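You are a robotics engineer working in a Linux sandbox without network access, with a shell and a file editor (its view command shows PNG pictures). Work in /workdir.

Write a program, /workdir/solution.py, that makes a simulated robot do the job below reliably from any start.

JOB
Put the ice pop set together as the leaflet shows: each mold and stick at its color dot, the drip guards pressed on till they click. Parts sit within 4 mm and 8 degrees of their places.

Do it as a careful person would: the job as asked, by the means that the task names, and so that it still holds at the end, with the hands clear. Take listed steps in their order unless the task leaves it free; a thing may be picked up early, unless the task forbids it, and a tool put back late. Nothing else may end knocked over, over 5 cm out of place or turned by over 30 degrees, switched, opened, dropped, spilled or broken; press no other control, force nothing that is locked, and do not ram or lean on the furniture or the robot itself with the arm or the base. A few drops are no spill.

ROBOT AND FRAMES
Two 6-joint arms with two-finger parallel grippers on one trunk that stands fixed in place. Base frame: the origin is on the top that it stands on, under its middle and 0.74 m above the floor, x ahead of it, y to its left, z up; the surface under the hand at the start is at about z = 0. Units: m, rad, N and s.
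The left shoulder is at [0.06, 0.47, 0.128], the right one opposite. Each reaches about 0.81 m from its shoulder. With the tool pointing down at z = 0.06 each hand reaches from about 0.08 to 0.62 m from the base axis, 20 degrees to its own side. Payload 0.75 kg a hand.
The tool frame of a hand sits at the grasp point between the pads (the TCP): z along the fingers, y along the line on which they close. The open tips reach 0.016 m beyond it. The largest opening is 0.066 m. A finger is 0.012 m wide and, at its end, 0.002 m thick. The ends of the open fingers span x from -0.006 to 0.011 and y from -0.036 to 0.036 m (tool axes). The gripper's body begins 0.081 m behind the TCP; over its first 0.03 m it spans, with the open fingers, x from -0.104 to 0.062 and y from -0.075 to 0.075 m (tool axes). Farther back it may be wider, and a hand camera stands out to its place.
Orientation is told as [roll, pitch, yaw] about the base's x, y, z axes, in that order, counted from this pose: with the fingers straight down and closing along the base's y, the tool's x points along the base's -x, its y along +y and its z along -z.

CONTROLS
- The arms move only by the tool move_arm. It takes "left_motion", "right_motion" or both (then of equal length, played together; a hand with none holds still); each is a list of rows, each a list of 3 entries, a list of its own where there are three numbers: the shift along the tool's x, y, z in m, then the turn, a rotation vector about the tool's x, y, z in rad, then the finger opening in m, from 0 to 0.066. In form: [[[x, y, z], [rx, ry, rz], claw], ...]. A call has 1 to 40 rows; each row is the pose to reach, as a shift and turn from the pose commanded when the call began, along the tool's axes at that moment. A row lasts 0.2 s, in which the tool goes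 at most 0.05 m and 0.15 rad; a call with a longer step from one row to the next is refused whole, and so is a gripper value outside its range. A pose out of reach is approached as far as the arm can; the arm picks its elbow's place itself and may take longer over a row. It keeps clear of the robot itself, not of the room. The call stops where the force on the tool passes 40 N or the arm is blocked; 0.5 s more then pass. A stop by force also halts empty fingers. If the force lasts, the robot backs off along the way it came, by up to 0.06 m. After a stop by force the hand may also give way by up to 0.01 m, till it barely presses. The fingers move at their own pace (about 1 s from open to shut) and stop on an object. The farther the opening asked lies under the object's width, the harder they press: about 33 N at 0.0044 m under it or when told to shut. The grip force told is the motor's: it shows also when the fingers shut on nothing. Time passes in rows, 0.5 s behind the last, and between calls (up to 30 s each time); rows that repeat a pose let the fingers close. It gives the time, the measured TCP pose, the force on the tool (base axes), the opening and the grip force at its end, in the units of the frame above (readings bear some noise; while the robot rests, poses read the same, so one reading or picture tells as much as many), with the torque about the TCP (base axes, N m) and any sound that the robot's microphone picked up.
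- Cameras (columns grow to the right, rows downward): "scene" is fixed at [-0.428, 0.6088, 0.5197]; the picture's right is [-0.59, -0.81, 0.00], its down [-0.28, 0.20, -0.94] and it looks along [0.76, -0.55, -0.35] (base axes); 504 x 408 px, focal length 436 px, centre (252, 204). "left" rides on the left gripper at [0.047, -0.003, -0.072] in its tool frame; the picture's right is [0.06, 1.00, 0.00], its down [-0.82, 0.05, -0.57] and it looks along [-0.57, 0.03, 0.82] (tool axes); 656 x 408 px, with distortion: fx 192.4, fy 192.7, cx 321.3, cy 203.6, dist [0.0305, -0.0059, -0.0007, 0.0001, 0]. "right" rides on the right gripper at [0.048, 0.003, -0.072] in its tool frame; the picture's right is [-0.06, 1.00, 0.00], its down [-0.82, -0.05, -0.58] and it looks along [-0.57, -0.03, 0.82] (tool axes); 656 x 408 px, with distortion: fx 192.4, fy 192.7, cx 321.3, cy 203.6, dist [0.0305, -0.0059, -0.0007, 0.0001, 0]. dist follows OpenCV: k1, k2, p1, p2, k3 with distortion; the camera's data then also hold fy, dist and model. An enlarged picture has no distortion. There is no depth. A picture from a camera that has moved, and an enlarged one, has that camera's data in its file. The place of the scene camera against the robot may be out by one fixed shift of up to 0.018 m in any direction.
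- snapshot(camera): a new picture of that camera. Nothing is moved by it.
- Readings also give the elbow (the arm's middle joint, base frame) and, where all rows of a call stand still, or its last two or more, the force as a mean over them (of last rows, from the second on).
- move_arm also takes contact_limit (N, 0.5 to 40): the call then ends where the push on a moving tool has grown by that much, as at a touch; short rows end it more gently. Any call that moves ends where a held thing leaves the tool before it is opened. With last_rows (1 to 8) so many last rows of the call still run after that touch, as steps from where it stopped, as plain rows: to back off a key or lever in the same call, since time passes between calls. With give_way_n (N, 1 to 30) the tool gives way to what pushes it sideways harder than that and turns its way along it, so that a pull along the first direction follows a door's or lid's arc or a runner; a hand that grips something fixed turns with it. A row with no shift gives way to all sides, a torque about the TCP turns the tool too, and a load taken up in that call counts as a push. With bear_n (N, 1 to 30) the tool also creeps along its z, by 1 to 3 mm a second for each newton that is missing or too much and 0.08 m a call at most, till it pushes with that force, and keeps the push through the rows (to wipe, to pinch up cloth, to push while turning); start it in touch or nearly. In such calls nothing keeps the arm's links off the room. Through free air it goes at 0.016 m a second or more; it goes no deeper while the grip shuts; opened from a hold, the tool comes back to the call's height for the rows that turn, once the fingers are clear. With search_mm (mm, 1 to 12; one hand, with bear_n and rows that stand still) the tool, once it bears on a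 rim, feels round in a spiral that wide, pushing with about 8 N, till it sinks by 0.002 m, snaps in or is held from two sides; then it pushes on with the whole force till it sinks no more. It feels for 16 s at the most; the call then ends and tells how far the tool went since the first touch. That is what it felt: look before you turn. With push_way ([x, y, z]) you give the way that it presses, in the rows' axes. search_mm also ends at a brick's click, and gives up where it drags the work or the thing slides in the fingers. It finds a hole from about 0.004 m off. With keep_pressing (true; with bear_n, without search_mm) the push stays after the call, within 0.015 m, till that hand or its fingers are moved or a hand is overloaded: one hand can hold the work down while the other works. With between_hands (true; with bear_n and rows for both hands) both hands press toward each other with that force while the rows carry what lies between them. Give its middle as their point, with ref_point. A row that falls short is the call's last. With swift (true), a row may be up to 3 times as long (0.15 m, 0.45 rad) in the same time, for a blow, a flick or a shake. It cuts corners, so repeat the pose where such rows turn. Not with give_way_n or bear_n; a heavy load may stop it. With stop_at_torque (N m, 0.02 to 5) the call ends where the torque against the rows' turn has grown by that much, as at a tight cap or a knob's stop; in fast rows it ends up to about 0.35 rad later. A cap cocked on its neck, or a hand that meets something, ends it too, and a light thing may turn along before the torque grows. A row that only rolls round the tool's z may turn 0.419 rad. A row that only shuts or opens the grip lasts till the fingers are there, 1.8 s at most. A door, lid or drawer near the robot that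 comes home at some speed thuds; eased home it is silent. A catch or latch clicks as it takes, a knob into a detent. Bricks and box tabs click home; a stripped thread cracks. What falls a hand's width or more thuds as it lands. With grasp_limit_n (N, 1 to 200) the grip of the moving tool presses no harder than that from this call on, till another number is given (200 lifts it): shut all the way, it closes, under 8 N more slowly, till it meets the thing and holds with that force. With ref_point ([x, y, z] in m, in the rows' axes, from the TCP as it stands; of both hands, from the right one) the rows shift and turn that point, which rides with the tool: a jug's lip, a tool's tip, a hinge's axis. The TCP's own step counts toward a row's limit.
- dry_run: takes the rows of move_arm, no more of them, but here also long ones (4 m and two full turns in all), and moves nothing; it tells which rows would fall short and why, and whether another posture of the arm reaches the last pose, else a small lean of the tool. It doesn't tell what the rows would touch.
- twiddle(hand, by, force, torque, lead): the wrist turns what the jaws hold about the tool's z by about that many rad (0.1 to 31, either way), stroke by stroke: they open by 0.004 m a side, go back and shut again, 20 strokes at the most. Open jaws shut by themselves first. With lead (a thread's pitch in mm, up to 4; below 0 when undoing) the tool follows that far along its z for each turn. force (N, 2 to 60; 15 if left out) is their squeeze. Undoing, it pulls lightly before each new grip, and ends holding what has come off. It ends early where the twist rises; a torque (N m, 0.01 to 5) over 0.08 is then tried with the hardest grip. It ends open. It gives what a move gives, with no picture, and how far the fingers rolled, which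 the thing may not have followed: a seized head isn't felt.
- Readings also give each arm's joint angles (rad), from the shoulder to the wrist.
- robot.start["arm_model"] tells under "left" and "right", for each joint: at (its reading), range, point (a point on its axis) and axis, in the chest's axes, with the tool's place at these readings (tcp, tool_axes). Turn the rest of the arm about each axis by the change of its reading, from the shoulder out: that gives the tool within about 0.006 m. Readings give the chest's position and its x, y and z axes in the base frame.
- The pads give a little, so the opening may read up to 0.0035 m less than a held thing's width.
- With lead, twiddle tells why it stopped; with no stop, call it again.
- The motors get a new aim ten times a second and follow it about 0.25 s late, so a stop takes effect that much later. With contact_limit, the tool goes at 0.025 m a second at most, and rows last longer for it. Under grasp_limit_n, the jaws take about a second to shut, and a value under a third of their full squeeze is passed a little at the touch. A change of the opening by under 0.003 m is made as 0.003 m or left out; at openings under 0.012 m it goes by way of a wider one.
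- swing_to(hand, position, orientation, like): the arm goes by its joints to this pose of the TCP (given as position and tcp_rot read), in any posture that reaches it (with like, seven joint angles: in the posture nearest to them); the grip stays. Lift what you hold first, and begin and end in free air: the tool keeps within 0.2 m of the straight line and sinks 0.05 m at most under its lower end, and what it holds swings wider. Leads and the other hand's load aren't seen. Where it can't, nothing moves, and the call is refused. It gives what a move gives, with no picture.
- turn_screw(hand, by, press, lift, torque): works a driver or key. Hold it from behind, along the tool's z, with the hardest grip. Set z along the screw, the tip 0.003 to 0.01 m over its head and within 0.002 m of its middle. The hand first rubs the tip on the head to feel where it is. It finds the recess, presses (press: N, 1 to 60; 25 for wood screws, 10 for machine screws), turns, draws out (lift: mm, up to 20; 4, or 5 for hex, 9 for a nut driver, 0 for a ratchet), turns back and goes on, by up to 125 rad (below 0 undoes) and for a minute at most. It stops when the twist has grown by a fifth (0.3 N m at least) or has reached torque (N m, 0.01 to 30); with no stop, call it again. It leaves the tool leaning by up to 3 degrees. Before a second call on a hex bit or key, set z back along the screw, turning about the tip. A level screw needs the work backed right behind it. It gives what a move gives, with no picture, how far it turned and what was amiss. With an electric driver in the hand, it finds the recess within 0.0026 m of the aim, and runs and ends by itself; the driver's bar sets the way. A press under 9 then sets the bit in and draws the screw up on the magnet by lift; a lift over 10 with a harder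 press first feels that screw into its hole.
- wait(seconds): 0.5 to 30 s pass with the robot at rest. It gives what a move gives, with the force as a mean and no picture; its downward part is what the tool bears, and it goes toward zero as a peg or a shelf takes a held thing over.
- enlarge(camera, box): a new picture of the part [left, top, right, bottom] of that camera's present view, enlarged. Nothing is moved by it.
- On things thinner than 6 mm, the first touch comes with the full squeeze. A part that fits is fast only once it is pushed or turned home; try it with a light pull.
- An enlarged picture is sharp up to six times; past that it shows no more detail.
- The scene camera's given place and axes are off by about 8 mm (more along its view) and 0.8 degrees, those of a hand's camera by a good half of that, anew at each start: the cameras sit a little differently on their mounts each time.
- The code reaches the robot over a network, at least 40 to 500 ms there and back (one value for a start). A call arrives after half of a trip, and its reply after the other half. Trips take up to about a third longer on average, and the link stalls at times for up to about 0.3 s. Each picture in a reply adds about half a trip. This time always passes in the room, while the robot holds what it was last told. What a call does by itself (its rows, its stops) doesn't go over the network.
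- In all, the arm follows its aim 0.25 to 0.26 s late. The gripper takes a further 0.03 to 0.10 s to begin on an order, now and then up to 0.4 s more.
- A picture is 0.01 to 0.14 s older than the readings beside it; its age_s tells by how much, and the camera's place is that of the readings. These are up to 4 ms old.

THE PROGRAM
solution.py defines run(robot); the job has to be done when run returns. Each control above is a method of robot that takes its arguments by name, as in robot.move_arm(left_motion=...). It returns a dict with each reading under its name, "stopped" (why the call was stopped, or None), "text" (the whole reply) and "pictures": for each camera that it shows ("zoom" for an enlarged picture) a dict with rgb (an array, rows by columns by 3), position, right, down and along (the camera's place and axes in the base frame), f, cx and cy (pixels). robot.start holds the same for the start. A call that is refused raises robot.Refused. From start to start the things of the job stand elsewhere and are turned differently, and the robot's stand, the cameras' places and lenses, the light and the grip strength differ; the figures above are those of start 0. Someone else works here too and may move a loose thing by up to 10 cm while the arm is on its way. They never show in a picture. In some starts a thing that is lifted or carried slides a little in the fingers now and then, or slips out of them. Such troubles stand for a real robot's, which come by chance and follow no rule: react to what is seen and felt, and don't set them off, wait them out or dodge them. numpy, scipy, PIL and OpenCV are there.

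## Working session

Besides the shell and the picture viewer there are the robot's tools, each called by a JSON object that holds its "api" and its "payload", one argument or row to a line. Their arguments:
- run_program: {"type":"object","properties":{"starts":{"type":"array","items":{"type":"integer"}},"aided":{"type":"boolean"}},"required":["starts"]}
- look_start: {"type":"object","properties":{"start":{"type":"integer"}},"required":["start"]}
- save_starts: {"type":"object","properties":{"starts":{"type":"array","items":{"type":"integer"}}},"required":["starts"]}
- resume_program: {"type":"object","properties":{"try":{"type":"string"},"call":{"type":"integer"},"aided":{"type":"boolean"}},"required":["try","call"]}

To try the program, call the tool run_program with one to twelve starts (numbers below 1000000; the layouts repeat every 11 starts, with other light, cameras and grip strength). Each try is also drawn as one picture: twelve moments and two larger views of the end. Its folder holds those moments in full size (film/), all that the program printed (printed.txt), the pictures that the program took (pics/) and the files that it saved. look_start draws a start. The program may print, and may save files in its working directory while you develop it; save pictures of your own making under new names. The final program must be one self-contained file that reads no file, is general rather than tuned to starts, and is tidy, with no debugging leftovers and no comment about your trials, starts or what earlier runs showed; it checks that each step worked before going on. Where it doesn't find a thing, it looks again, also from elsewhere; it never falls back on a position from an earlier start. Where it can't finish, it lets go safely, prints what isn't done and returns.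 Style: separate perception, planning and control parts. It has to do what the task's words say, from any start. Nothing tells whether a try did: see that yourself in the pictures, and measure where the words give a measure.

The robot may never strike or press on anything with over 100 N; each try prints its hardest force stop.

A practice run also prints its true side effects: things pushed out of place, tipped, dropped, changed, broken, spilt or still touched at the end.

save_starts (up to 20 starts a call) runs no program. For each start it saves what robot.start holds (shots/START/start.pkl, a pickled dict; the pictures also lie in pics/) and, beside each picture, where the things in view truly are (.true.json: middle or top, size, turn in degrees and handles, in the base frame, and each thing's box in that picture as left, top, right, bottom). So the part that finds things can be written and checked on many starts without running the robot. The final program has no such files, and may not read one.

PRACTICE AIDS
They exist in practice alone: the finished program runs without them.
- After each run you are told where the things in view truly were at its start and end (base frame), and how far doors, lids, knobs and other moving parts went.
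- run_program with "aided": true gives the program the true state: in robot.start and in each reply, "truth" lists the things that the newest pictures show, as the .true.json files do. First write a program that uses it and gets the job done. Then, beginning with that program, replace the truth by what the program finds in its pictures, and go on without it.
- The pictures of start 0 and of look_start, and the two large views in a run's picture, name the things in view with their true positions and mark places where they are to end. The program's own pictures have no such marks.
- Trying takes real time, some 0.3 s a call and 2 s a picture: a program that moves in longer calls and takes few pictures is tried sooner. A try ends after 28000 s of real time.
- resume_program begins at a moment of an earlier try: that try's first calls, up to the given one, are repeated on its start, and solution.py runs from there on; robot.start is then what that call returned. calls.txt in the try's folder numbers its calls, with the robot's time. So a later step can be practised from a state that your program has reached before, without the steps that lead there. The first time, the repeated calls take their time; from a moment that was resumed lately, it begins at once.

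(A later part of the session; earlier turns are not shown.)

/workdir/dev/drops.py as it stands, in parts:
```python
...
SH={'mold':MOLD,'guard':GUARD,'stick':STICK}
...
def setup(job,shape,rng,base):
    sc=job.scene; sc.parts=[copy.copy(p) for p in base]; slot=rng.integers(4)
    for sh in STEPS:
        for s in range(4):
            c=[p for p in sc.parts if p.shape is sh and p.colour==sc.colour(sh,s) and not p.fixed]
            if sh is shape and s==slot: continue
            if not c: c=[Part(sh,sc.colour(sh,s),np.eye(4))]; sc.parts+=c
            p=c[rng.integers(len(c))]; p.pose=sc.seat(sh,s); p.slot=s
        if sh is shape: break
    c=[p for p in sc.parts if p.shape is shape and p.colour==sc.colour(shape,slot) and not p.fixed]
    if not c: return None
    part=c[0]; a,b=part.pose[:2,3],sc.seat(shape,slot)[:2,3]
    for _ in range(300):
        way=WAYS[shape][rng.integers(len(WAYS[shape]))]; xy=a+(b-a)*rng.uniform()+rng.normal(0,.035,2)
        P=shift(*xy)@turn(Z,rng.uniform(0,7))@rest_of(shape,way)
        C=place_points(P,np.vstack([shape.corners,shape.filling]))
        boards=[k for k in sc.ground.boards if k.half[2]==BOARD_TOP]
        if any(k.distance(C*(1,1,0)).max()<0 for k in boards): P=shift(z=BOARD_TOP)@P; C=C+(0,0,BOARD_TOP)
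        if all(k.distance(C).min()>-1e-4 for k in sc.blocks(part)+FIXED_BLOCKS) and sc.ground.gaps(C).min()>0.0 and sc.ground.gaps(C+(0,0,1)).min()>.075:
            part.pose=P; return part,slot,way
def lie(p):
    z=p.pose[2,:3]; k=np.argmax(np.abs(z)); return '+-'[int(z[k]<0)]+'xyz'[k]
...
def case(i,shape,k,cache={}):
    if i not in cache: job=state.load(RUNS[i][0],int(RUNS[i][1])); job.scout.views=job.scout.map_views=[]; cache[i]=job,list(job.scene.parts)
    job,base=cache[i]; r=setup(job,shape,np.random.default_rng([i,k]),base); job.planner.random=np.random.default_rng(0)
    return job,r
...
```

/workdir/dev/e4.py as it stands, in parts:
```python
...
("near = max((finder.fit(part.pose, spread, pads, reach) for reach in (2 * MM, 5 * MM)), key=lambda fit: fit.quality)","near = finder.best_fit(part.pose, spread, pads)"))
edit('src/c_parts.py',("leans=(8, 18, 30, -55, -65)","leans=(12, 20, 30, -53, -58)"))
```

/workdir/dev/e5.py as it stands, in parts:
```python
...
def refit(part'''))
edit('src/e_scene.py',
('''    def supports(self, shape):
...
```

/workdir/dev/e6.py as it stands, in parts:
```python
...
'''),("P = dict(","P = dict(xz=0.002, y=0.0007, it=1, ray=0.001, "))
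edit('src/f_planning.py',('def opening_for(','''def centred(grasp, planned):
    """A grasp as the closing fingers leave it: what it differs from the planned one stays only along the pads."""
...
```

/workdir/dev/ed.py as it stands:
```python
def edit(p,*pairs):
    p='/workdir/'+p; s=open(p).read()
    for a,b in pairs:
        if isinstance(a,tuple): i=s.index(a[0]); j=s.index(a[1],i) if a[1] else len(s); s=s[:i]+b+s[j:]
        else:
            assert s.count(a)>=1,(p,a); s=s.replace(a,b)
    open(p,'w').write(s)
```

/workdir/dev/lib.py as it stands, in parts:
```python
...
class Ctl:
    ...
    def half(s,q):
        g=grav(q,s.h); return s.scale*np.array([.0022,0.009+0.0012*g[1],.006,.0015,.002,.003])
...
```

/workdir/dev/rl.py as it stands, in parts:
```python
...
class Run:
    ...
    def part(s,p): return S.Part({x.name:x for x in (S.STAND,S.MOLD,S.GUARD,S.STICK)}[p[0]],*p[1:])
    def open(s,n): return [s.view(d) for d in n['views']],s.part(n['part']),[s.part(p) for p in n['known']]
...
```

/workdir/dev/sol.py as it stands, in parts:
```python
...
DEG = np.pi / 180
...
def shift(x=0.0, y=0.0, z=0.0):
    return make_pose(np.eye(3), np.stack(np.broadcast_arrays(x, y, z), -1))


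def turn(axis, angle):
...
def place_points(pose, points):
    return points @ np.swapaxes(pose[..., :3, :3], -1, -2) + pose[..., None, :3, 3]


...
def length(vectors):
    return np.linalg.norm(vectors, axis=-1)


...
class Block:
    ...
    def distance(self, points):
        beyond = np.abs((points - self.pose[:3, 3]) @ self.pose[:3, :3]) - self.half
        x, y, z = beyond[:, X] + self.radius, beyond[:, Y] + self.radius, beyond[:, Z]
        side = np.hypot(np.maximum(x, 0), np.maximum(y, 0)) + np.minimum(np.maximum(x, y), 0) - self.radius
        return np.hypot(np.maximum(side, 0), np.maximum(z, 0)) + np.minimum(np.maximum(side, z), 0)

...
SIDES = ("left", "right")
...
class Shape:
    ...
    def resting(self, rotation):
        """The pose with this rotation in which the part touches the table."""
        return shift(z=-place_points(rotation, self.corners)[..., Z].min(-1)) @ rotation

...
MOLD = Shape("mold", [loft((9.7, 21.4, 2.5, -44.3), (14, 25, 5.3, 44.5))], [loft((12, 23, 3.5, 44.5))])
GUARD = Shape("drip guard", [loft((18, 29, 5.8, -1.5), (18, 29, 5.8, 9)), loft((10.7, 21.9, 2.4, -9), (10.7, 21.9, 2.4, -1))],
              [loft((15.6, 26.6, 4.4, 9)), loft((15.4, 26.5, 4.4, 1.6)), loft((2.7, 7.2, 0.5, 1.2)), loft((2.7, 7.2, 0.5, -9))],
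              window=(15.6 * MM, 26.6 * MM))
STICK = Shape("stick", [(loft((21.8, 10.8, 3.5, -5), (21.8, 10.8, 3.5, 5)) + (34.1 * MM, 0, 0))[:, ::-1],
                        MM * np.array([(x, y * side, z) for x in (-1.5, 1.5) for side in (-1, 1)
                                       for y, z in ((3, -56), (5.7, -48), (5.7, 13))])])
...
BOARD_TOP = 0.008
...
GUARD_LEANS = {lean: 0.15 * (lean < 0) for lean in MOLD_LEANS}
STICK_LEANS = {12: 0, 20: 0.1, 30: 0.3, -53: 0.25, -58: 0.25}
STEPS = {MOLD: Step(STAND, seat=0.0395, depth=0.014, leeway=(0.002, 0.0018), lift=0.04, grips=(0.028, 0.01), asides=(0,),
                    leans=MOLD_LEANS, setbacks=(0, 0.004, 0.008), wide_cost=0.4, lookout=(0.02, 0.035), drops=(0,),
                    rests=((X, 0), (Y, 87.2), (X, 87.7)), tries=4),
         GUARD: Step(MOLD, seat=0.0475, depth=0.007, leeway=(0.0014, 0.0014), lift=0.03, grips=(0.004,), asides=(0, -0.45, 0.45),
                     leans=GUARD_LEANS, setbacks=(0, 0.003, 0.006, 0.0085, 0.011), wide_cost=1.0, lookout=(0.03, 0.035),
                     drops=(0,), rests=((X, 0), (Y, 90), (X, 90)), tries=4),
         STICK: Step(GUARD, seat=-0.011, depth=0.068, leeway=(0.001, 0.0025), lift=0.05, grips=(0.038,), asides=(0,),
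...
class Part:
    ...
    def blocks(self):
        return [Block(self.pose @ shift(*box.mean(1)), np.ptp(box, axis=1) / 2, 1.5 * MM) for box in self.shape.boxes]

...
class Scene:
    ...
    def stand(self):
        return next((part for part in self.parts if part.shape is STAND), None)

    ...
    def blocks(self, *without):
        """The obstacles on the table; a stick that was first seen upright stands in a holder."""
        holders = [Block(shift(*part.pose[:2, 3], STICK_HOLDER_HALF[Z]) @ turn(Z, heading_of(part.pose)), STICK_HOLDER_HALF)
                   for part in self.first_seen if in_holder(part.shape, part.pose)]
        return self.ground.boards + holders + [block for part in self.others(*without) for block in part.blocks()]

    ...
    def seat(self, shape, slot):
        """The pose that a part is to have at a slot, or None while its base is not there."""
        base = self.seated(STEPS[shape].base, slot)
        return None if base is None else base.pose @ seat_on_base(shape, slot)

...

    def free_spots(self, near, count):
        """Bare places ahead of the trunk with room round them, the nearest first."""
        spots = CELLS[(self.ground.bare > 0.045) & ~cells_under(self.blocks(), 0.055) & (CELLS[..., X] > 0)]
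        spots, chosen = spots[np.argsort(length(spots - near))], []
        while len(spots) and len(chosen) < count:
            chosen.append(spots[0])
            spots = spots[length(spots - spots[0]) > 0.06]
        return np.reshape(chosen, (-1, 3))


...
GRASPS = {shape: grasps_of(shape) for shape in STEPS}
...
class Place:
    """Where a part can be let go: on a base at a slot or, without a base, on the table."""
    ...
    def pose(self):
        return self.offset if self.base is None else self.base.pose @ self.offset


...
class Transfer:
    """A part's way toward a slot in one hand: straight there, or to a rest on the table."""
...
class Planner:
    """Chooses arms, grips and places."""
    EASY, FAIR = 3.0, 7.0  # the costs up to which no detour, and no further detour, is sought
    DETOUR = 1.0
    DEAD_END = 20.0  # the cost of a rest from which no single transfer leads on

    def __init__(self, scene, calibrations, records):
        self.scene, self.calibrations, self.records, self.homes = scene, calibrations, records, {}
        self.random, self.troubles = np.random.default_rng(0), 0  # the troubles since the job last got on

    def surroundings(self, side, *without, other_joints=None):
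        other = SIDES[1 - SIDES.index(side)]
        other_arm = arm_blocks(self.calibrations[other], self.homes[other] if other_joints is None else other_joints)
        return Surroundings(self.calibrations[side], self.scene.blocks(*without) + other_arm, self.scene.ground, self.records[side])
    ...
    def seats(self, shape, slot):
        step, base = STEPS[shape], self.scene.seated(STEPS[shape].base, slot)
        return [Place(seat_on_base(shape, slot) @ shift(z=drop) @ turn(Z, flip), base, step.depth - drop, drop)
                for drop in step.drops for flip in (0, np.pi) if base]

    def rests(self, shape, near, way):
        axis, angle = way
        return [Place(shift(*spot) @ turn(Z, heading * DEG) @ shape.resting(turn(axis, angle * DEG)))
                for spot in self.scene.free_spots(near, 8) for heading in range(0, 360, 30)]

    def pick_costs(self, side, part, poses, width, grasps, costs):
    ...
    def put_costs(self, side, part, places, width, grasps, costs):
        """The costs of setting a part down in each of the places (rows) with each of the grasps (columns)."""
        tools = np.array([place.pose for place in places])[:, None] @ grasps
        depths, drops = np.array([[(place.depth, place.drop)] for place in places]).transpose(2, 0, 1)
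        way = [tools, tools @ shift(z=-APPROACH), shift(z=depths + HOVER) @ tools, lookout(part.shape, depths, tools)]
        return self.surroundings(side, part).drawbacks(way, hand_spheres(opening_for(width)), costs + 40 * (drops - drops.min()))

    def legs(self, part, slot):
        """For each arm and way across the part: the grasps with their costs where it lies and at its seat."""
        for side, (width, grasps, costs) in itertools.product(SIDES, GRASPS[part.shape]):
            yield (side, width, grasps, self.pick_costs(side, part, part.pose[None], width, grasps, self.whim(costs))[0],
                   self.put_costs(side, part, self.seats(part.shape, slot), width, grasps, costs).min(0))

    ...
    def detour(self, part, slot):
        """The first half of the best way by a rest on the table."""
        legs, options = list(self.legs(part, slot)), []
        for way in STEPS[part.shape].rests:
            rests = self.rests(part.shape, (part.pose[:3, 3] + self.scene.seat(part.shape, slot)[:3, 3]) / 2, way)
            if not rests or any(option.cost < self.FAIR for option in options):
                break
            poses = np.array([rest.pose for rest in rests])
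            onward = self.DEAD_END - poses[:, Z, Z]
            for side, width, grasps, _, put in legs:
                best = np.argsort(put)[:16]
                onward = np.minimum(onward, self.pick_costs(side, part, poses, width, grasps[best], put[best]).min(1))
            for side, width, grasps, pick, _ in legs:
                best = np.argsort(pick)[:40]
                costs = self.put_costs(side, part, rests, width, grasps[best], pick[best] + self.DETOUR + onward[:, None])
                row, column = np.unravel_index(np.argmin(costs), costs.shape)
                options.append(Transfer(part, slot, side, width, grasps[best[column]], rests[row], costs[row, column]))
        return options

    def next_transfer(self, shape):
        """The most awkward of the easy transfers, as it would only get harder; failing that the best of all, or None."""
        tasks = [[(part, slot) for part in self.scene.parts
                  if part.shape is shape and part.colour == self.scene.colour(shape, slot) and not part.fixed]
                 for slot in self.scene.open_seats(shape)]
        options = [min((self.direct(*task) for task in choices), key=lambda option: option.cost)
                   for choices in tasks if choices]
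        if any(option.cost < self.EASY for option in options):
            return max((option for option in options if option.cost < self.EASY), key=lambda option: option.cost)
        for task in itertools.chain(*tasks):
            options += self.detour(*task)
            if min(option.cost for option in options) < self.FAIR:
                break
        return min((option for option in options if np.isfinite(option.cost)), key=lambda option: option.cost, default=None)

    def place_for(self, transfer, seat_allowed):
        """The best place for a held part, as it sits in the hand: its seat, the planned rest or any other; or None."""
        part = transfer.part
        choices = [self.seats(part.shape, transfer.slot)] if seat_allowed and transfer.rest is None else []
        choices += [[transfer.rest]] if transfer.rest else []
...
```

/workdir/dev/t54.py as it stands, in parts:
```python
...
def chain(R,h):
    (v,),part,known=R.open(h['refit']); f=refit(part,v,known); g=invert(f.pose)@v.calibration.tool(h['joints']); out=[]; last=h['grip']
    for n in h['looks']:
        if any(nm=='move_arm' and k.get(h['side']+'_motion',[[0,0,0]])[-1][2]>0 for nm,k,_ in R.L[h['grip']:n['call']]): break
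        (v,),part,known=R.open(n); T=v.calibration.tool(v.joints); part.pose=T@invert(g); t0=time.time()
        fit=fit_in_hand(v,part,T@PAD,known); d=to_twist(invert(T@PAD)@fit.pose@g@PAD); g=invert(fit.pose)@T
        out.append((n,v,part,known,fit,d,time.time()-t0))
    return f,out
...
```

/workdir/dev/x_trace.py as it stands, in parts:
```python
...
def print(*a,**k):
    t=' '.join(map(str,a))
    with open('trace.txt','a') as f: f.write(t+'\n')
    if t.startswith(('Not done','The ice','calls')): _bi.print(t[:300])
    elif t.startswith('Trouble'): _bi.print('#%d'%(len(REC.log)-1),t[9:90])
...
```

```bash
cd /workdir/dev; sed -i 's/copy.copy(p)/copy(p)/' drops.py; export OMP_NUM_THREADS=1 OPENBLAS_NUM_THREADS=1; (timeout 560 python drops.py guard 8 > out/dg0.txt 2>&1 & timeout 560 python drops.py mold 8 > out/dm0.txt 2>&1; wait); for f in out/dg0.txt out/dm0.txt; do grep -c ^ok $f; grep -v ^ok $f; done
```

```text
57
FAIL 0 5 -z [ 234 -320   17] none
FAIL 0 6 +y [ 231 -151   29] +y 21 (2s) | +y 21 (3s) | +y 21 (3s) | +y 21 (3s) | +y 21 (3s) | +y 21 (3s)
FAIL 1 1 -z [ 282 -259   17] none
FAIL 1 3 -z [ 188 -202    9] none
FAIL 1 7 -z [ 303 -175    9] none
FAIL 2 1 -z [315 -82   9] none
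FAIL 2 5 -z [ 143 -118    9] none
FAIL 2 6 -z [ 315 -270   17] none
FAIL 3 0 -z [ 223 -149    9] none
FAIL 3 4 -z [ 255 -383   17] none
FAIL 3 6 -z [ 374 -112    9] none
FAIL 4 2 -z [ 240 -310   17] none
FAIL 4 3 -z [ 290 -294   17] none
FAIL 4 4 +y [ 294 -295   37] none
FAIL 5 0 -z [ 290 -255   17] none
FAIL 5 6 -z [208 -97   9] none
FAIL 6 4 -z [ 168 -266    9] none
FAIL 7 0 -z [ 265 -177    9] none
FAIL 7 1 -z [ 263 -385   17] none
FAIL 7 4 -z [ 251 -345   17] none
FAIL 7 6 -z [ 311 -180    9] none
FAIL 7 7 -z [ 195 -176    9] none
FAIL 8 1 -z [ 132 -175    9] none
FAIL 8 2 -z [ 302 -355   17] none
FAIL 8 7 -z [ 157 -288    9] none
FAIL 9 1 -z [ 174 -246    9] none
FAIL 9 6 -z [333  44   9] none
FAIL 9 7 -z [ 238 -320   17] +y 24 (2s) | +y 21 (3s) | +y 21 (3s) | +y 21 (3s) | +y 21 (3s) | +y 21 (3s)
FAIL 10 3 -z [ 267 -262   17] none
FAIL 10 5 -z [ 260 -267   17] none
FAIL 10 6 -z [ 292 -348   17] -x 26 (2s) | -x 22 (3s) | -x 22 (3s) | -x 22 (3s) | -x 22 (3s) | +z 5 (2s)
RESULT guard 57 88
80
FAIL 1 7 -x [330  57  12] none
FAIL 2 6 +x [299 103  12] none
FAIL 3 3 -z [202  80  44] none
FAIL 7 1 -z [247  53  44] none
FAIL 7 3 -z [357  33  44] none
FAIL 7 4 +x [314  44  12] none
FAIL 9 1 -z [184 -14  44] none
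FAIL 9 7 +x [395 -73  12] none
RESULT mold 80 88
```

```bash
cd /workdir/dev; export OMP_NUM_THREADS=1 OPENBLAS_NUM_THREADS=1; timeout 560 python drops.py stick 6 > out/ds0.txt 2>&1; cat out/ds0.txt | cut -c1-150; grep '^ok' out/dg0.txt | grep -v ' +z \[' | cut -c1-150
```

```text
FAIL 0 0 -x [ 168 -158    5] -x 25 (1s) | -x 25 (1s) | -x 25 (1s) | -x 25 (1s) | -x 25 (1s) | -x 25 (1s)
FAIL 0 1 +y [ 343 -182   11] none
FAIL 0 2 -x [ 269 -360   13] none
FAIL 0 3 -x [ 207 -162    5] none
ok   0 4 -x [ 282 -257   13] seat 5 (1s)
ok   0 5 -x [ 191 -142    5] seat 12 (1s)
FAIL 1 0 -x [ 303 -271   13] none
FAIL 1 1 -x [ 331 -201    5] none
FAIL 1 2 -x [ 307 -140    5] none
FAIL 1 3 -x [ 267 -315   13] none
FAIL 1 4 -x [350 -67   5] none
FAIL 1 5 +y [ 306 -134   11] none
FAIL 2 0 -x [ 227 -112    5] none
FAIL 2 1 -x [348 -96   5] none
FAIL 2 2 -x [252 -94   5] none
FAIL 2 3 -x [ 349 -284   13] none
ok   2 4 -x [ 132 -121    5] seat 13 (1s)
ok   2 5 -x [ 151 -117    5] seat 13 (1s)
FAIL 3 0 -x [ 210 -152    5] none
FAIL 3 1 -x [ 366 -171    5] none
FAIL 3 2 -x [ 286 -413   13] none
FAIL 3 3 -x [ 282 -355   13] none
FAIL 3 4 -x [ 313 -344   13] none
ok   3 5 -x [ 299 -270   13] seat 5 (1s)
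FAIL 4 0 +y [ 313 -278   19] none
ok   4 1 -x [ 304 -375   13] seat 6 (1s)
ok   4 2 -x [ 291 -326   13] seat 6 (1s)
FAIL 4 3 -x [ 353 -284   13] none
ok   4 4 +y [ 284 -334   19] seat 3 (0s)
FAIL 4 5 -x [ 398 -349   13] none
FAIL 5 0 -x [ 184 -164    5] none
FAIL 5 1 -x [ 282 -262   13] -x 25 (1s) | -x 25 (1s) | -x 25 (1s) | -x 25 (1s) | -x 25 (1s) | -x 25 (1s)
FAIL 5 2 -x [ 183 -144    5] none
ok   5 3 +y [ 275 -217   19] seat 3 (0s)
FAIL 5 4 -x [ 178 -147    5] none
FAIL 5 5 -x [ 146 -168    5] none
FAIL 6 0 +y [ 393 -372   19] none
FAIL 6 1 -x [ 289 -247   13] none
FAIL 6 2 -x [ 286 -108    5] none
FAIL 6 3 -x [ 399 -289   13] none
FAIL 6 4 -x [ 243 -188    5] none
FAIL 6 5 -x [ 279 -327   13] none
FAIL 7 0 -x [ 332 -339   13] none
FAIL 7 1 -x [ 300 -289   13] -x 25 (0s) | -x 25 (1s) | -x 25 (1s) | -x 25 (1s) | -x 25 (0s) | -x 25 (0s)
FAIL 7 2 -x [ 300 -178    5] none
FAIL 7 3 -x [ 298 -193    5] none
FAIL 7 4 +y [ 377 -153   11] none
FAIL 7 5 -x [ 281 -172    5] none
FAIL 8 0 -x [ 228 -186    5] none
FAIL 8 1 -x [ 139 -180    5] -x 25 (0s) | -x 25 (1s) | -x 25 (0s) | -x 25 (0s) | -x 25 (0s) | -x 25 (1s)
FAIL 8 2 -x [ 402 -191    5] none
FAIL 8 3 -x [ 211 -192    5] none
FAIL 8 4 -x [ 292 -291   13] none
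FAIL 8 5 -x [ 292 -275   13] -x 26 (0s) | -x 25 (1s) | -x 25 (0s) | -x 25 (0s) | -x 25 (0s) | -x 25 (0s)
FAIL 9 0 -x [ 310 -179    5] none
FAIL 9 1 -x [ 258 -373   13] none
FAIL 9 2 +y [ 343 -129   11] none
ok   9 3 +y [ 170 -256   11] seat 4 (0s)
ok   9 4 -x [ 274 -314   13] seat 6 (0s)
ok   9 5 -x [ 265 -303   13] seat 7 (0s)
FAIL 10 0 -x [ 264 -332   13] none
FAIL 10 1 -x [ 289 -340   13] -x 25 (1s) | -x 25 (1s) | -x 25 (1s) | -x 25 (1s) | -x 25 (1s) | -x 25 (1s)
FAIL 10 2 +y [ 270 -285   19] none
FAIL 10 3 -x [ 309 -315   13] none
ok   10 4 +y [ 335 -404   19] seat 3 (1s)
FAIL 10 5 -x [ 344 -159    5] none
RESULT stick 13 66
ok   0 1 -x [ 156 -308   18] seat 5 (2s)
ok   0 2 -x [ 270 -174   18] -x 24 (3s) | -x 23 (3s) | +z 5 (2s) | seat 1 (1s)
ok   0 3 -z [ 169 -116    9] -x 25 (2s) | seat 4 (2s)
ok   0 4 -x [ 262 -237   26] seat 6 (3s)
ok   0 7 -x [ 225 -166   18] -x 26 (3s) | +z 4 (2s) | seat 1 (1s)
ok   1 0 -x [ 199 -136   18] -x 24 (2s) | -x 22 (3s) | seat 3 (2s)
ok   1 4 -x [ 242 -146   18] -x 23 (3s) | -x 22 (3s) | seat 10 (2s)
ok   1 5 -x [ 263 -176   18] +z 4 (1s) | seat 1 (0s)
ok   1 6 -x [ 341 -168   18] -x 23 (2s) | -x 22 (3s) | +z 4 (2s) | seat 1 (1s)
ok   2 0 -z [ 269 -332   17] -x 25 (2s) | -x 22 (3s) | -x 22 (3s) | -x 22 (2s) | seat 4 (2s)
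ok   2 2 -x [189 -77  18] -x 24 (3s) | -x 23 (3s) | seat 4 (3s)
ok   2 3 -z [208 -93   9] -x 26 (2s) | +z 4 (2s) | seat 1 (1s)
ok   2 7 +y [ 254 -283   37] seat 2 (0s)
ok   3 1 -z [ 251 -377   17] +y 29 (2s) | seat 10 (3s)
ok   3 2 -x [ 229 -150   18] -x 24 (3s) | -x 22 (4s) | -x 22 (3s) | +z 5 (2s) | seat 1 (0s)
ok   3 3 +y [ 266 -361   37] seat 3 (2s)
ok   3 5 -x [ 247 -302   26] +z 4 (1s) | seat 1 (0s)
ok   3 7 -z [ 200 -153    9] +y 24 (2s) | seat 10 (3s)
ok   4 0 +y [ 185 -274   29] seat 4 (3s)
ok   4 5 -x [ 217 -531   18] -x 23 (3s) | +z 5 (2s) | seat 1 (1s)
ok   4 6 -x [ 245 -403   26] -x 23 (3s) | seat 4 (2s)
ok   4 7 -z [ 238 -368   17] +y 24 (2s) | +y 21 (2s) | seat 9 (2s)
ok   5 1 -x [ 245 -370   18] +z 5 (2s) | seat 1 (1s)
ok   5 3 +y [ 155 -209   29] seat 3 (0s)
ok   5 4 -x [ 166 -221   18] -x 22 (3s) | seat 5 (3s)
ok   5 5 -z [ 259 -273   17] +y 25 (2s) | seat 4 (3s)
ok   5 7 +y [ 148 -177   29] seat 3 (0s)
ok   6 0 +y [ 152 -269   29] seat 3 (0s)
ok   6 1 -x [ 236 -343   26] seat 6 (2s)
ok   6 2 -z [ 124 -206    9] -x 25 (2s) | -x 23 (3s) | -x 22 (4s) | +z 4 (2s) | seat 1 (1s)
ok   6 3 -z [ 239 -357   17] -x 25 (2s) | seat 4 (2s)
ok   6 6 -z [ 130 -152    9] -x 30 (2s) | seat 6 (3s)
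ok   7 2 +y [ 260 -332   37] +y 21 (3s) | seat 3 (2s)
ok   7 3 -z [ 259 -170    9] -x 25 (2s) | +z 4 (2s) | seat 1 (1s)
ok   7 5 +y [ 247 -213   29] seat 3 (0s)
ok   8 0 +y [ 294 -301   37] +y 5 (2s) | seat 2 (0s)
ok   8 3 -z [ 237 -291   17] +y 24 (2s) | +y 22 (2s) | +y 3 (3s) | seat 2 (0s)
ok   8 5 -x [ 270 -396   26] -x 22 (3s) | -x 22 (2s) | seat 6 (3s)
ok   8 6 -x [ 265 -258   26] -x 23 (2s) | -x 23 (2s) | -x 22 (2s) | -x 23 (2s) | +z 4 (2s) | seat 1 (1s)
ok   9 2 -x [ 313 -129   18] -x 5 (2s) | seat 3 (2s)
ok   9 3 +y [ 115 -201   29] seat 3 (0s)
ok   9 4 -x [ 148 -299   18] -x 22 (3s) | -x 11 (3s) | seat 4 (2s)
ok   10 0 -x [ 262 -327   26] -x 24 (2s) | -x 22 (3s) | -x 22 (4s) | -x 22 (3s) | +z 4 (2s) | seat 1 (0s)
ok   10 1 +y [ 188 -198   29] seat 3 (0s)
ok   10 4 -x [ 275 -356   26] seat 10 (2s)
ok   10 7 -z [ 178 -173    9] +y 24 (2s) | +y 21 (3s) | seat 2 (0s)
```

```bash
cd /workdir/dev; cat > t103.py <<'E'
import sys; from drops import *
shape=SH[sys.argv[1]]
for i in range(11):
  for k in range(3):
    job,r=case(i,shape,k); part,slot,way=r; pl=job.planner; out=[]
    for side,w,grasps,pick,put in pl.legs(part,slot):
        ax=grasps[:,:3,2]; lean=np.degrees(np.arctan2(grasps[:,2,0],-grasps[:,2,2])).round()
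        f=lambda c:' '.join('%d:%.0f'%(a,c[lean==a].min()) for a in np.unique(lean) if np.isfinite(c[lean==a].min()))
        if w>.015: out.append('%s pick[%s] put[%s]'%(side[0],f(pick),f(put)))
    print(i,k,slot,lie(part),(part.pose[:3,3]*1000).round().astype(int),' '.join(out))
E
OMP_NUM_THREADS=1 python t103.py stick
```

```text
0 0 3 -x [ 168 -158    5] l pick[] put[-30:2 -20:1 -12:1] r pick[53:3 58:3] put[-30:2 -20:1 -12:1 53:4]
0 1 2 +y [ 343 -182   11] l pick[] put[-30:2 -20:1 -12:1] r pick[] put[-30:2 -20:1 -12:1 53:3 58:3]
0 2 3 -x [ 269 -360   13] l pick[] put[-30:2 -20:1 -12:1] r pick[] put[-30:2 -20:1 -12:1 53:4]
1 0 1 -x [ 303 -271   13] l pick[] put[-30:2 -20:2 53:3 58:3] r pick[] put[-30:2 -20:1 -12:1 53:2 58:2]
1 1 2 -x [ 331 -201    5] l pick[] put[-30:2 53:2 58:2] r pick[] put[-30:2 -20:1 -12:1 53:3 58:3]
1 2 2 -x [ 307 -140    5] l pick[] put[-30:2 53:2 58:2] r pick[] put[-30:2 -20:1 -12:1 53:3 58:3]
2 0 3 -x [ 227 -112    5] l pick[] put[-30:2 -20:1 -12:1 53:4] r pick[] put[-30:2 -20:1 -12:1 53:4]
2 1 1 -x [348 -96   5] l pick[] put[-30:2 -20:1 -12:1 53:2 58:2] r pick[] put[-30:2 -20:1 -12:1 53:3 58:3]
2 2 2 -x [252 -94   5] l pick[] put[-30:2 -20:1 -12:1 53:2 58:3] r pick[] put[-30:2 -20:1 -12:1 53:2 58:3]
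3 0 3 -x [ 210 -152    5] l pick[] put[-30:2 -20:1 -12:1] r pick[] put[-30:2 -20:1 -12:1 53:4]
3 1 3 -x [ 366 -171    5] l pick[] put[-30:2 -20:1 -12:1] r pick[] put[-30:2 -20:1 -12:1 53:4]
3 2 3 -x [ 286 -413   13] l pick[] put[-30:2 -20:1 -12:1] r pick[] put[-30:2 -20:1 -12:1 53:4]
4 0 2 +y [ 313 -278   19] l pick[] put[] r pick[] put[-30:2 -20:1 -12:1 53:2 58:2]
4 1 1 -x [ 304 -375   13] l pick[] put[] r pick[53:3 58:3] put[-30:2 -20:1 -12:1 53:3 58:3]
4 2 1 -x [ 291 -326   13] l pick[] put[] r pick[53:3 58:3] put[-30:2 -20:1 -12:1 53:3 58:3]
5 0 2 -x [ 184 -164    5] l pick[] put[-30:2 53:3 58:3] r pick[] put[-30:2 -20:1 -12:1 53:2 58:2]
5 1 0 -x [ 282 -262   13] l pick[] put[-30:2 -20:1 -12:1 53:2 58:2] r pick[53:9 58:3] put[-30:2 -20:1 -12:1 53:4]
5 2 3 -x [ 183 -144    5] l pick[] put[53:4] r pick[] put[-30:2 -20:1 -12:1 53:2 58:2]
6 0 1 +y [ 393 -372   19] l pick[] put[-30:2 -20:1 53:4] r pick[] put[-30:2 -20:1 -12:1 53:2 58:2]
6 1 0 -x [ 289 -247   13] l pick[] put[-30:2 53:5] r pick[] put[-30:2 -20:1 -12:1 53:2 58:2]
6 2 2 -x [ 286 -108    5] l pick[] put[-30:2 -20:1 -12:1 53:3 58:3] r pick[] put[-30:2 -20:1 -12:1 53:3 58:4]
7 0 3 -x [ 332 -339   13] l pick[] put[53:4] r pick[] put[-30:2 -20:1 -12:1 53:4]
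7 1 3 -x [ 300 -289   13] l pick[] put[53:4] r pick[53:3 58:3] put[-30:2 -20:1 -12:1 53:4]
7 2 1 -x [ 300 -178    5] l pick[] put[-30:2 -20:2] r pick[] put[-30:2 -20:1 -12:1 53:3 58:5]
8 0 2 -x [ 228 -186    5] l pick[] put[] r pick[] put[-30:2 -20:1 -12:1 53:3 58:3]
8 1 3 -x [ 139 -180    5] l pick[] put[] r pick[58:3] put[-30:2 -20:1 -12:1 53:4]
8 2 0 -x [ 402 -191    5] l pick[] put[] r pick[] put[-30:2 -20:1 -12:1 53:4]
9 0 1 -x [ 310 -179    5] l pick[] put[53:2 58:2] r pick[] put[-30:2 -20:1 -12:1 53:3 58:3]
9 1 1 -x [ 258 -373   13] l pick[] put[53:2 58:2] r pick[] put[-30:2 -20:1 -12:1 53:3 58:3]
9 2 0 +y [ 343 -129   11] l pick[] put[53:2 58:2] r pick[] put[-30:2 -20:1 -12:1 53:4]
10 0 3 -x [ 264 -332   13] l pick[] put[-30:2 -20:1 -12:1] r pick[] put[-30:2 -20:1 -12:1 53:4]
10 1 3 -x [ 289 -340   13] l pick[] put[-30:2 -20:1 -12:1] r pick[53:3 58:3] put[-30:2 -20:1 -12:1 53:4]
10 2 3 +y [ 270 -285   19] l pick[] put[-30:2 -20:1 -12:1] r pick[] put[-30:2 -20:1 -12:1 53:4]
```

```bash
cd /workdir/dev; grep -hE " plan .* cost ([7-9]|[1-9][0-9])\." ../runs/02[67]*/trace.txt | cut -c1-120; cat > t104.py <<'E'
import sys; from drops import *
for shape in (GUARD,MOLD,STICK):
    job,r=case(1,shape,3); part,slot,way=r; pl=job.planner
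    print(shape.name,[len(g[1]) for g in GRASPS[shape]])
    spots=job.scene.free_spots(part.pose[:3,3],8)
    for way in STEPS[shape].rests+((X,180),):
        rests=pl.rests(shape,part.pose[:3,3],way); t=time.time(); n=0
        for side,(w,g,c) in itertools.product(SIDES,GRASPS[shape]):
            m=pl.put_costs(side,part,rests,w,g,c); n+=np.isfinite(m).sum()
        print(way,len(rests),n,'%.1fs'%(time.time()-t))
E
OMP_NUM_THREADS=1 python t104.py
```

```text
 508 #208 plan blue mold slot 3 left w50 grasp-tilt 90 cost 23.7 via 150 90 12 
 705 #319 plan drip guard slot 3 right w58 grasp-tilt 135 cost 29.7 via 80 -195 18 (2.0s)
 784 #283 plan orange mold slot 1 right w28 grasp-tilt 42 cost 8.8  (2.7s)
 837 #306 plan red mold slot 0 left w50 grasp-tilt 90 cost 22.8 via 75 215 12 
 576 #239 plan blue mold slot 3 left w50 grasp-tilt 90 cost 24.0 via 155 85 12 
 486 #194 plan orange mold slot 1 left w50 grasp-tilt 90 cost 23.2 via 315 25 12 (1.9s)
 392 #160 plan green mold slot 2 left w50 grasp-tilt 90 cost 23.1 via 465 80 12 
 592 #204 plan red mold slot 0 left w50 grasp-tilt 90 cost 22.6 via 75 215 12 (3.1s)
 472 #178 plan red mold slot 0 left w50 grasp-tilt 90 cost 22.7 via 75 215 12 (1.7s)
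 509 #189 plan orange mold slot 1 left w50 grasp-tilt 90 cost 23.2 via 315 25 12 (1.7s)
 529 #212 plan green mold slot 2 left w50 grasp-tilt 90 cost 23.0 via 465 80 12 (1.7s)
 570 #234 plan green mold slot 2 left w50 grasp-tilt 90 cost 22.6 via 180 55 12 
 460 #172 plan orange mold slot 1 right w28 grasp-tilt 42 cost 8.8  (2.9s)
 515 #195 plan red mold slot 0 left w50 grasp-tilt 90 cost 22.6 via 35 260 12 (1.6s)
 565 #218 plan red mold slot 0 left w50 grasp-tilt 90 cost 22.6 via 125 210 12 (1.9s)
 441 #177 plan blue mold slot 3 left w50 grasp-tilt 90 cost 24.1 via 155 85 12 
 441 #190 plan orange mold slot 1 left w50 grasp-tilt 90 cost 23.4 via 45 150 12 (1.9s)
drip guard [468, 468]
(0, 0) 96 20356 10.8s
(1, 90) 96 5675 3.4s
(0, 90) 96 6639 3.6s
(0, 180) 96 2038 1.0s
mold [186, 190]
(0, 0) 96 15824 6.3s
(1, 87.2) 96 3028 1.6s
(0, 87.7) 96 3569 1.8s
(0, 180) 96 3518 1.7s
stick [40, 40]
(0, 90) 96 214 0.2s
(1, 90) 96 101 0.1s
(0, 180) 96 0 0.0s
```

```bash
cd /workdir/dev; cp sol.py sol_027.py; cat > /tmp/e1.py <<'E'
from ed import edit
edit('src/f_planning.py',
('''    DETOUR = 1.0
    DEAD_END = 20.0  # the cost of a rest from which no single transfer leads on
''','''    DETOUR = 1.0  # the cost of a rest on the table
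'''),
('''    def rests(self, shape, near, way):
        axis, angle = way
        return [Place(shift(*spot) @ turn(Z, heading * DEG) @ shape.resting(turn(axis, angle * DEG)))
                for spot in self.scene.free_spots(near, 8) for heading in range(0, 360, 30)]
''','''    def rests(self, shape, near, way, count=8, spacing=0.06):
        axis, angle = way
        return [Place(shift(*spot) @ turn(Z, heading * DEG) @ shape.resting(turn(axis, angle * DEG)))
                for spot in self.scene.free_spots(near, count, spacing) for heading in range(0, 360 if angle % 180 else 180, 30)]
'''),
('''            onward = self.DEAD_END - poses[:, Z, Z]
''','''            onward = np.inf
'''),
('''    def next_transfer(self, shape):''','''    def long_detour(self, part, slot):
        """The first leg of the best way by up to three rests, which lie spread out so that some have room round them."""
        legs, own_costs = list(self.legs(part, slot)), [costs for _ in SIDES for *_, costs in GRASPS[part.shape]]
        rests = [rest for way in STEPS[part.shape].rests for rest in self.rests(part.shape, self.scene.stand.pose[:3, 3], way, 12, 0.11)]
        if not rests or np.isinf([pick.min() for *_, pick, _ in legs]).all():
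            return []
        visits = [self.put_costs(side, part, rests, width, grasps, 0.0) for side, width, grasps, *_ in legs]
        from_grasp, options = [put for *_, put in legs], []
        for _ in range(3):
            from_rest = self.DETOUR + np.min([(visit + costs).min(1) for visit, costs in zip(visits, from_grasp)], 0)[:, None]
            from_grasp = [np.minimum(costs, own + (visit + from_rest).min(0)) for visit, costs, own in zip(visits, from_grasp, own_costs)]
        for (side, width, grasps, pick, _), visit in zip(legs, visits):
            costs = pick + visit + from_rest
            row, column = np.unravel_index(np.argmin(costs), costs.shape)
            options.append(Transfer(part, slot, side, width, grasps[column], rests[row], costs[row, column]))
        return options

    def next_transfer(self, shape):'''),
('''        for task in itertools.chain(*tasks):
            options += self.detour(*task)
            if min(option.cost for option in options) < self.FAIR:
                break
''','''        for task in itertools.chain(*tasks):
            options += self.detour(*task)
            if min(option.cost for option in options) < self.FAIR:
                break
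        else:
            for task in itertools.chain(*tasks):
                options += self.long_detour(*task)
                if np.isfinite(min(option.cost for option in options)):
                    break
'''))
edit('src/e_scene.py',
('def free_spots(self, near, count):','def free_spots(self, near, count, spacing=0.06):'),
('length(spots - spots[0]) > 0.06]','length(spots - spots[0]) > spacing]'))
edit('src/c_parts.py',
('STICK_LEANS = {12: 0, 20: 0.1, 30: 0.3, -53: 0.25, -58: 0.25}','STICK_LEANS = {12: 0, 20: 0.1, 30: 0.3, -53: 0.25, -58: 0.25, -75: 0.3, -90: 0.3, 90: 0.3, 75: 0.5, -110: 0.5, 110: 0.5}'),
('rests=((X, 0), (Y, 87.2), (X, 87.7))','rests=((X, 0), (Y, 87.2), (X, 87.7), (X, 180))'),
('rests=((X, 0), (Y, 90), (X, 90))','rests=((X, 0), (Y, 90), (X, 90), (X, 180))'))
E
PYTHONPATH=. python /tmp/e1.py; cd ..; python build.py; cd dev; export OMP_NUM_THREADS=1 OPENBLAS_NUM_THREADS=1; (timeout 570 python drops.py guard 8 0 1 2 3 4 > out/dg1.txt 2>&1 & timeout 570 python drops.py stick 6 > out/ds1.txt 2>&1; wait); for f in out/dg1.txt out/ds1.txt; do cut -c1-130 $f | grep -v "+z \["; done
```

```text
2349 lines
ok   0 1 -x [ 156 -308   18] seat 5 (2s)
ok   0 2 -x [ 270 -174   18] -x 7 (32s) | +z 4 (2s) | seat 1 (1s)
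ok   0 3 -z [ 169 -116    9] -x 8 (27s) | +z 4 (2s) | seat 1 (1s)
ok   0 4 -x [ 262 -237   26] seat 6 (2s)
ok   0 5 -z [ 234 -320   17] -z 8 (27s) | +y 5 (29s) | seat 2 (0s)
ok   0 6 +y [ 231 -151   29] +y 3 (28s) | seat 2 (0s)
ok   0 7 -x [ 225 -166   18] -x 9 (32s) | +z 4 (2s) | seat 1 (1s)
ok   1 0 -x [ 199 -136   18] -x 6 (30s) | seat 3 (2s)
ok   1 1 -z [ 282 -259   17] -z 8 (28s) | +y 6 (28s) | seat 2 (0s)
ok   1 3 -z [ 188 -202    9] -z 8 (29s) | +y 6 (27s) | seat 2 (0s)
ok   1 4 -x [ 242 -146   18] -x 5 (31s) | +z 4 (2s) | seat 1 (1s)
ok   1 5 -x [ 263 -176   18] +z 4 (1s) | seat 1 (1s)
ok   1 6 -x [ 341 -168   18] -x 6 (32s) | +z 4 (2s) | seat 1 (1s)
ok   1 7 -z [ 303 -175    9] -z 8 (34s) | +y 6 (29s) | seat 2 (0s)
ok   2 0 -z [ 269 -332   17] -x 8 (34s) | seat 4 (2s)
FAIL 0 0 -x [ 168 -158    5] none
ok   0 1 +y [ 343 -182   11] +y 5 (3s) | seat 2 (0s)
FAIL 0 2 -x [ 269 -360   13] none
ok   0 3 -x [ 207 -162    5] -x 11 (3s) | seat 6 (1s)
ok   0 4 -x [ 282 -257   13] seat 5 (1s)
ok   0 5 -x [ 191 -142    5] seat 12 (3s)
ok   1 0 -x [ 303 -271   13] -x 8 (3s) | seat 5 (1s)
ok   1 1 -x [ 331 -201    5] -x 8 (3s) | seat 6 (1s)
ok   1 2 -x [ 307 -140    5] -x 8 (4s) | seat 6 (0s)
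ok   1 3 -x [ 267 -315   13] -x 7 (3s) | seat 5 (1s)
ok   1 4 -x [350 -67   5] -x 9 (4s) | seat 6 (0s)
ok   1 5 +y [ 306 -134   11] +y 4 (3s) | seat 3 (0s)
FAIL 2 0 -x [ 227 -112    5] none
ok   2 1 -x [348 -96   5] -x 8 (3s) | seat 6 (0s)
FAIL 2 2 -x [252 -94   5] none
FAIL 2 3 -x [ 349 -284   13] none
ok   2 4 -x [ 132 -121    5] seat 13 (3s)
ok   2 5 -x [ 151 -117    5] seat 13 (3s)
FAIL 3 0 -x [ 210 -152    5] none
FAIL 3 1 -x [ 366 -171    5] none
FAIL 3 2 -x [ 286 -413   13] none
ok   3 3 -x [ 282 -355   13] -x 7 (3s) | seat 5 (0s)
FAIL 3 4 -x [ 313 -344   13] none
ok   3 5 -x [ 299 -270   13] seat 5 (0s)
ok   4 0 +y [ 313 -278   19] +y 5 (0s) | seat 3 (0s)
ok   4 1 -x [ 304 -375   13] seat 6 (0s)
ok   4 2 -x [ 291 -326   13] seat 6 (0s)
FAIL 4 3 -x [ 353 -284   13] none
ok   4 4 +y [ 284 -334   19] seat 3 (0s)
FAIL 4 5 -x [ 398 -349   13] none
ok   5 0 -x [ 184 -164    5] -x 7 (3s) | seat 5 (0s)
ok   5 1 -x [ 282 -262   13] -x 7 (3s) | seat 5 (0s)
FAIL 5 2 -x [ 183 -144    5] none
ok   5 3 +y [ 275 -217   19] seat 2 (0s)
ok   5 4 -x [ 178 -147    5] -x 7 (3s) | seat 5 (0s)
FAIL 5 5 -x [ 146 -168    5] none
ok   6 0 +y [ 393 -372   19] +y 11 (4s) | seat 3 (0s)
ok   6 1 -x [ 289 -247   13] -x 7 (4s) | seat 5 (0s)
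FAIL 6 2 -x [ 286 -108    5] none
FAIL 6 3 -x [ 399 -289   13] none
FAIL 6 4 -x [ 243 -188    5] none
ok   6 5 -x [ 279 -327   13] -x 8 (3s) | seat 6 (0s)
FAIL 7 0 -x [ 332 -339   13] none
FAIL 7 1 -x [ 300 -289   13] none
ok   7 2 -x [ 300 -178    5] -x 9 (3s) | seat 7 (1s)
ok   7 3 -x [ 298 -193    5] -x 8 (3s) | seat 6 (1s)
ok   7 4 +y [ 377 -153   11] +y 8 (4s) | seat 3 (0s)
ok   7 5 -x [ 281 -172    5] -x 8 (4s) | seat 6 (1s)
FAIL 8 0 -x [ 228 -186    5] none
FAIL 8 1 -x [ 139 -180    5] none
FAIL 8 2 -x [ 402 -191    5] none
FAIL 8 3 -x [ 211 -192    5] none
ok   8 4 -x [ 292 -291   13] -x 8 (3s) | seat 6 (1s)
FAIL 8 5 -x [ 292 -275   13] none
ok   9 0 -x [ 310 -179    5] -x 7 (3s) | seat 5 (1s)
ok   9 1 -x [ 258 -373   13] -x 7 (3s) | seat 5 (1s)
ok   9 2 +y [ 343 -129   11] +y 10 (3s) | seat 4 (1s)
ok   9 3 +y [ 170 -256   11] seat 4 (0s)
ok   9 4 -x [ 274 -314   13] seat 6 (0s)
ok   9 5 -x [ 265 -303   13] seat 7 (1s)
FAIL 10 0 -x [ 264 -332   13] none
FAIL 10 1 -x [ 289 -340   13] none
ok   10 2 +y [ 270 -285   19] +y 4 (4s) | seat 2 (0s)
ok   10 3 -x [ 309 -315   13] -x 7 (3s) | seat 5 (0s)
ok   10 4 +y [ 335 -404   19] seat 3 (0s)
FAIL 10 5 -x [ 344 -159    5] none
RESULT stick 40 66
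```

```bash
cd /workdir/dev; cat > t105.py <<'E'
import sys; from drops import *
shape=SH[sys.argv[1]]
for l in open(sys.argv[2]):
    if not l.startswith('FAIL'): continue
    i,k=map(int,l.split()[1:3]); job,r=case(i,shape,k); part,slot,way=r; pl=job.planner; out=[]
    for side,w,grasps,pick,put in pl.legs(part,slot):
        lean=np.degrees(np.arctan2(grasps[:,2,0],-grasps[:,2,2])).round()
        f=lambda c:' '.join('%d:%.0f'%(a,c[lean==a].min()) for a in np.unique(lean) if np.isfinite(c[lean==a].min()))
        if f(pick) or (w>.015 and shape is STICK): out.append('%s%.0f pick[%s] put[%s]'%(side[0],w*1000,f(pick),f(np.where(lean>0,put,np.inf))))
    C=place_points(part.pose,shape.pieces[0]); near=sorted((round(1000*b.distance(C).min()),round(1000*(b.pose[2,3]+b.half[2]))) for b in job.scene.blocks(part) if b.half[2]!=BOARD_TOP)[:3]
    print(i,k,slot,lie(part),(part.pose[:3,3]*1000).round().astype(int),' '.join(out),near)
E
OMP_NUM_THREADS=1 python t105.py stick out/ds1.txt
```

```text
0 0 3 -x [ 168 -158    5] l22 pick[] put[] r22 pick[-110:3 -90:2 -75:2 53:3 58:3 75:2 90:2 110:7] put[53:4] [(63, 18), (80, 93), (87, 93)]
0 2 3 -x [ 269 -360   13] l22 pick[] put[] r22 pick[-110:3 -90:2 -75:2 75:3 90:2 110:3] put[53:4] [(30, 44), (47, 44), (64, 44)]
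2 0 3 -x [ 227 -112    5] l22 pick[] put[53:4] r22 pick[] put[53:4] [(25, 18), (42, 93), (52, 93)]
2 2 2 -x [252 -94   5] l22 pick[] put[53:2 58:3] r22 pick[] put[53:2 58:3] [(35, 18), (52, 93), (59, 93)]
2 3 3 -x [ 349 -284   13] l22 pick[] put[53:4] r22 pick[] put[53:4] [(1, 44), (13, 44), (64, 44)]
3 0 3 -x [ 210 -152    5] l22 pick[] put[] r22 pick[] put[53:4] [(0, 18), (18, 93), (45, 98)]
3 1 3 -x [ 366 -171    5] l22 pick[] put[] r22 pick[] put[53:4] [(2, 18), (20, 44), (34, 93)]
3 2 3 -x [ 286 -413   13] l22 pick[] put[] r22 pick[-110:3 110:3] put[53:4] [(12, 44), (41, 44), (42, 44)]
3 4 0 -x [ 313 -344   13] l22 pick[] put[] r22 pick[] put[53:2 58:2] [(14, 44), (24, 44), (40, 44)]
4 3 0 -x [ 353 -284   13] l22 pick[] put[] r22 pick[] put[53:4] [(4, 44), (9, 44), (69, 44)]
4 5 0 -x [ 398 -349   13] l22 pick[] put[] r22 pick[] put[53:4] [(16, 44), (29, 44), (40, 44)]
5 2 3 -x [ 183 -144    5] l22 pick[] put[53:4] r22 pick[] put[53:2 58:2] [(20, 18), (41, 93), (42, 93)]
5 5 2 -x [ 146 -168    5] l22 pick[] put[53:3 58:3] r22 pick[] put[53:2 58:2] [(17, 18), (35, 93), (41, 93)]
6 2 2 -x [ 286 -108    5] l22 pick[] put[53:3 58:3] r22 pick[] put[53:3 58:4] [(14, 18), (48, 93), (59, 93)]
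6 3 0 -x [ 399 -289   13] l22 pick[] put[53:5] r22 pick[] put[53:2 58:2] [(10, 44), (18, 44), (44, 44)]
6 4 0 -x [ 243 -188    5] l22 pick[] put[53:5] r22 pick[] put[53:2 58:2] [(4, 18), (27, 93), (83, 95)]
7 0 3 -x [ 332 -339   13] l22 pick[] put[53:4] r22 pick[] put[53:4] [(2, 44), (13, 44), (64, 44)]
7 1 3 -x [ 300 -289   13] l22 pick[] put[53:4] r22 pick[-110:6 -90:4 -75:3 53:3 58:3 75:2 90:5 110:6] put[53:4] [(27, 44), (38, 44), (95, 44)]
8 0 2 -x [ 228 -186    5] l22 pick[] put[] r22 pick[] put[53:3 58:3] [(6, 18), (23, 93), (28, 93)]
8 1 3 -x [ 139 -180    5] l22 pick[] put[] r22 pick[-75:7 58:3] put[53:4] [(30, 18), (47, 93), (56, 93)]
8 2 0 -x [ 402 -191    5] l22 pick[] put[] r22 pick[] put[53:4] [(17, 44), (24, 18), (51, 93)]
8 3 2 -x [ 211 -192    5] l22 pick[] put[] r22 pick[] put[53:3 58:3] [(13, 18), (31, 93), (32, 93)]
8 5 0 -x [ 292 -275   13] l22 pick[] put[] r22 pick[-90:2 -75:2 53:4 75:2 90:2 110:2] put[53:4] [(66, 44), (67, 44), (81, 18)]
10 0 3 -x [ 264 -332   13] l22 pick[] put[] r22 pick[-110:3 -90:2 75:2 90:2 110:3] put[53:4] [(16, 44), (38, 44), (48, 44)]
10 1 3 -x [ 289 -340   13] l22 pick[] put[] r22 pick[-110:2 -90:2 -75:2 53:3 58:3 75:2 90:2 110:2] put[53:4] [(39, 44), (42, 44), (56, 44)]
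10 5 3 -x [ 344 -159    5] l22 pick[] put[] r22 pick[-110:3 -90:2 -75:2 110:7] put[53:4] [(29, 18), (65, 93), (86, 44)]
```

```bash
cd /workdir/dev; cat > t106.py <<'E'
import sys; from drops import *
shape=STICK
for i,k in ((0,0),(7,1),(8,5),(10,1),(5,1)):
    job,r=case(i,shape,k); part,slot,way=r; pl=job.planner; print(i,k,slot,job.scene.seat(STICK,slot)[:3,3].round(3))
    for side,w,grasps,pick,put in pl.legs(part,slot):
        if w<.015 or side=='left': continue
        lean=np.degrees(np.arctan2(grasps[:,2,0],-grasps[:,2,2])).round(); own=GRASPS[STICK][1][2]
        m=pl.put_costs(side,part,pl.seats(STICK,slot),w,grasps,0.0)
        for j in np.flatnonzero((lean>45)&(lean<70)&(grasps[:,0,2]>0)|(lean>45)&(lean<70)&np.isfinite(pick)): print('  ',lean[j],'own %.2f pick %.1f'%(own[j],pick[j]),m[:,j].round(1))
E
OMP_NUM_THREADS=1 python t106.py
```

```text
0 0 3 [ 0.132 -0.016  0.085]
   53.0 own 1.05 pick inf [inf inf inf inf 2.9 inf]
   58.0 own 1.05 pick inf [inf inf inf inf inf inf]
   53.0 own 1.25 pick inf [inf inf inf inf 6.8 inf]
   58.0 own 1.25 pick inf [inf inf inf inf inf inf]
   53.0 own 1.45 pick inf [inf inf inf inf inf inf]
   58.0 own 1.45 pick 4.5 [inf inf inf inf inf inf]
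   53.0 own 1.60 pick 2.9 [inf inf inf inf inf inf]
   58.0 own 1.60 pick 2.7 [inf inf inf inf inf inf]
7 1 3 [ 0.32  -0.058  0.085]
   53.0 own 1.05 pick inf [inf inf inf inf 2.9 inf]
   58.0 own 1.05 pick inf [inf inf inf inf inf inf]
   53.0 own 1.25 pick inf [inf inf inf inf 6.8 inf]
   58.0 own 1.25 pick inf [inf inf inf inf inf inf]
   53.0 own 1.45 pick 5.4 [inf inf inf inf inf inf]
   58.0 own 1.45 pick 4.5 [inf inf inf inf inf inf]
   53.0 own 1.60 pick 2.9 [inf inf inf inf inf inf]
   58.0 own 1.60 pick 2.7 [inf inf inf inf inf inf]
8 5 0 [ 0.307 -0.152  0.085]
   53.0 own 1.05 pick inf [inf inf inf inf inf 2.9]
   58.0 own 1.05 pick inf [inf inf inf inf inf inf]
   53.0 own 1.25 pick inf [inf inf inf inf inf 6.8]
   58.0 own 1.25 pick inf [inf inf inf inf inf inf]
   53.0 own 1.45 pick 6.1 [inf inf inf inf inf inf]
   58.0 own 1.45 pick inf [inf inf inf inf inf inf]
   53.0 own 1.60 pick 3.6 [inf inf inf inf inf inf]
   58.0 own 1.60 pick inf [inf inf inf inf inf inf]
10 1 3 [0.204 0.038 0.085]
   53.0 own 1.05 pick inf [inf inf inf inf 2.9 inf]
   58.0 own 1.05 pick inf [inf inf inf inf inf inf]
   53.0 own 1.25 pick inf [inf inf inf inf 6.8 inf]
   58.0 own 1.25 pick inf [inf inf inf inf inf inf]
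   53.0 own 1.45 pick 5.4 [inf inf inf inf inf inf]
   58.0 own 1.45 pick 4.5 [inf inf inf inf inf inf]
   53.0 own 1.60 pick 2.9 [inf inf inf inf inf inf]
   58.0 own 1.60 pick 2.7 [inf inf inf inf inf inf]
5 1 0 [ 0.146 -0.031  0.085]
   53.0 own 1.05 pick inf [inf inf inf inf inf 3.4]
   58.0 own 1.05 pick inf [inf inf inf inf inf inf]
   53.0 own 1.25 pick inf [inf inf inf inf inf 7.3]
   58.0 own 1.25 pick inf [inf inf inf inf inf inf]
   53.0 own 1.45 pick inf [inf inf inf inf inf inf]
   58.0 own 1.45 pick 4.7 [inf inf inf inf inf inf]
   53.0 own 1.60 pick 8.5 [inf inf inf inf inf inf]
   58.0 own 1.60 pick 2.9 [inf inf inf inf inf inf]
```

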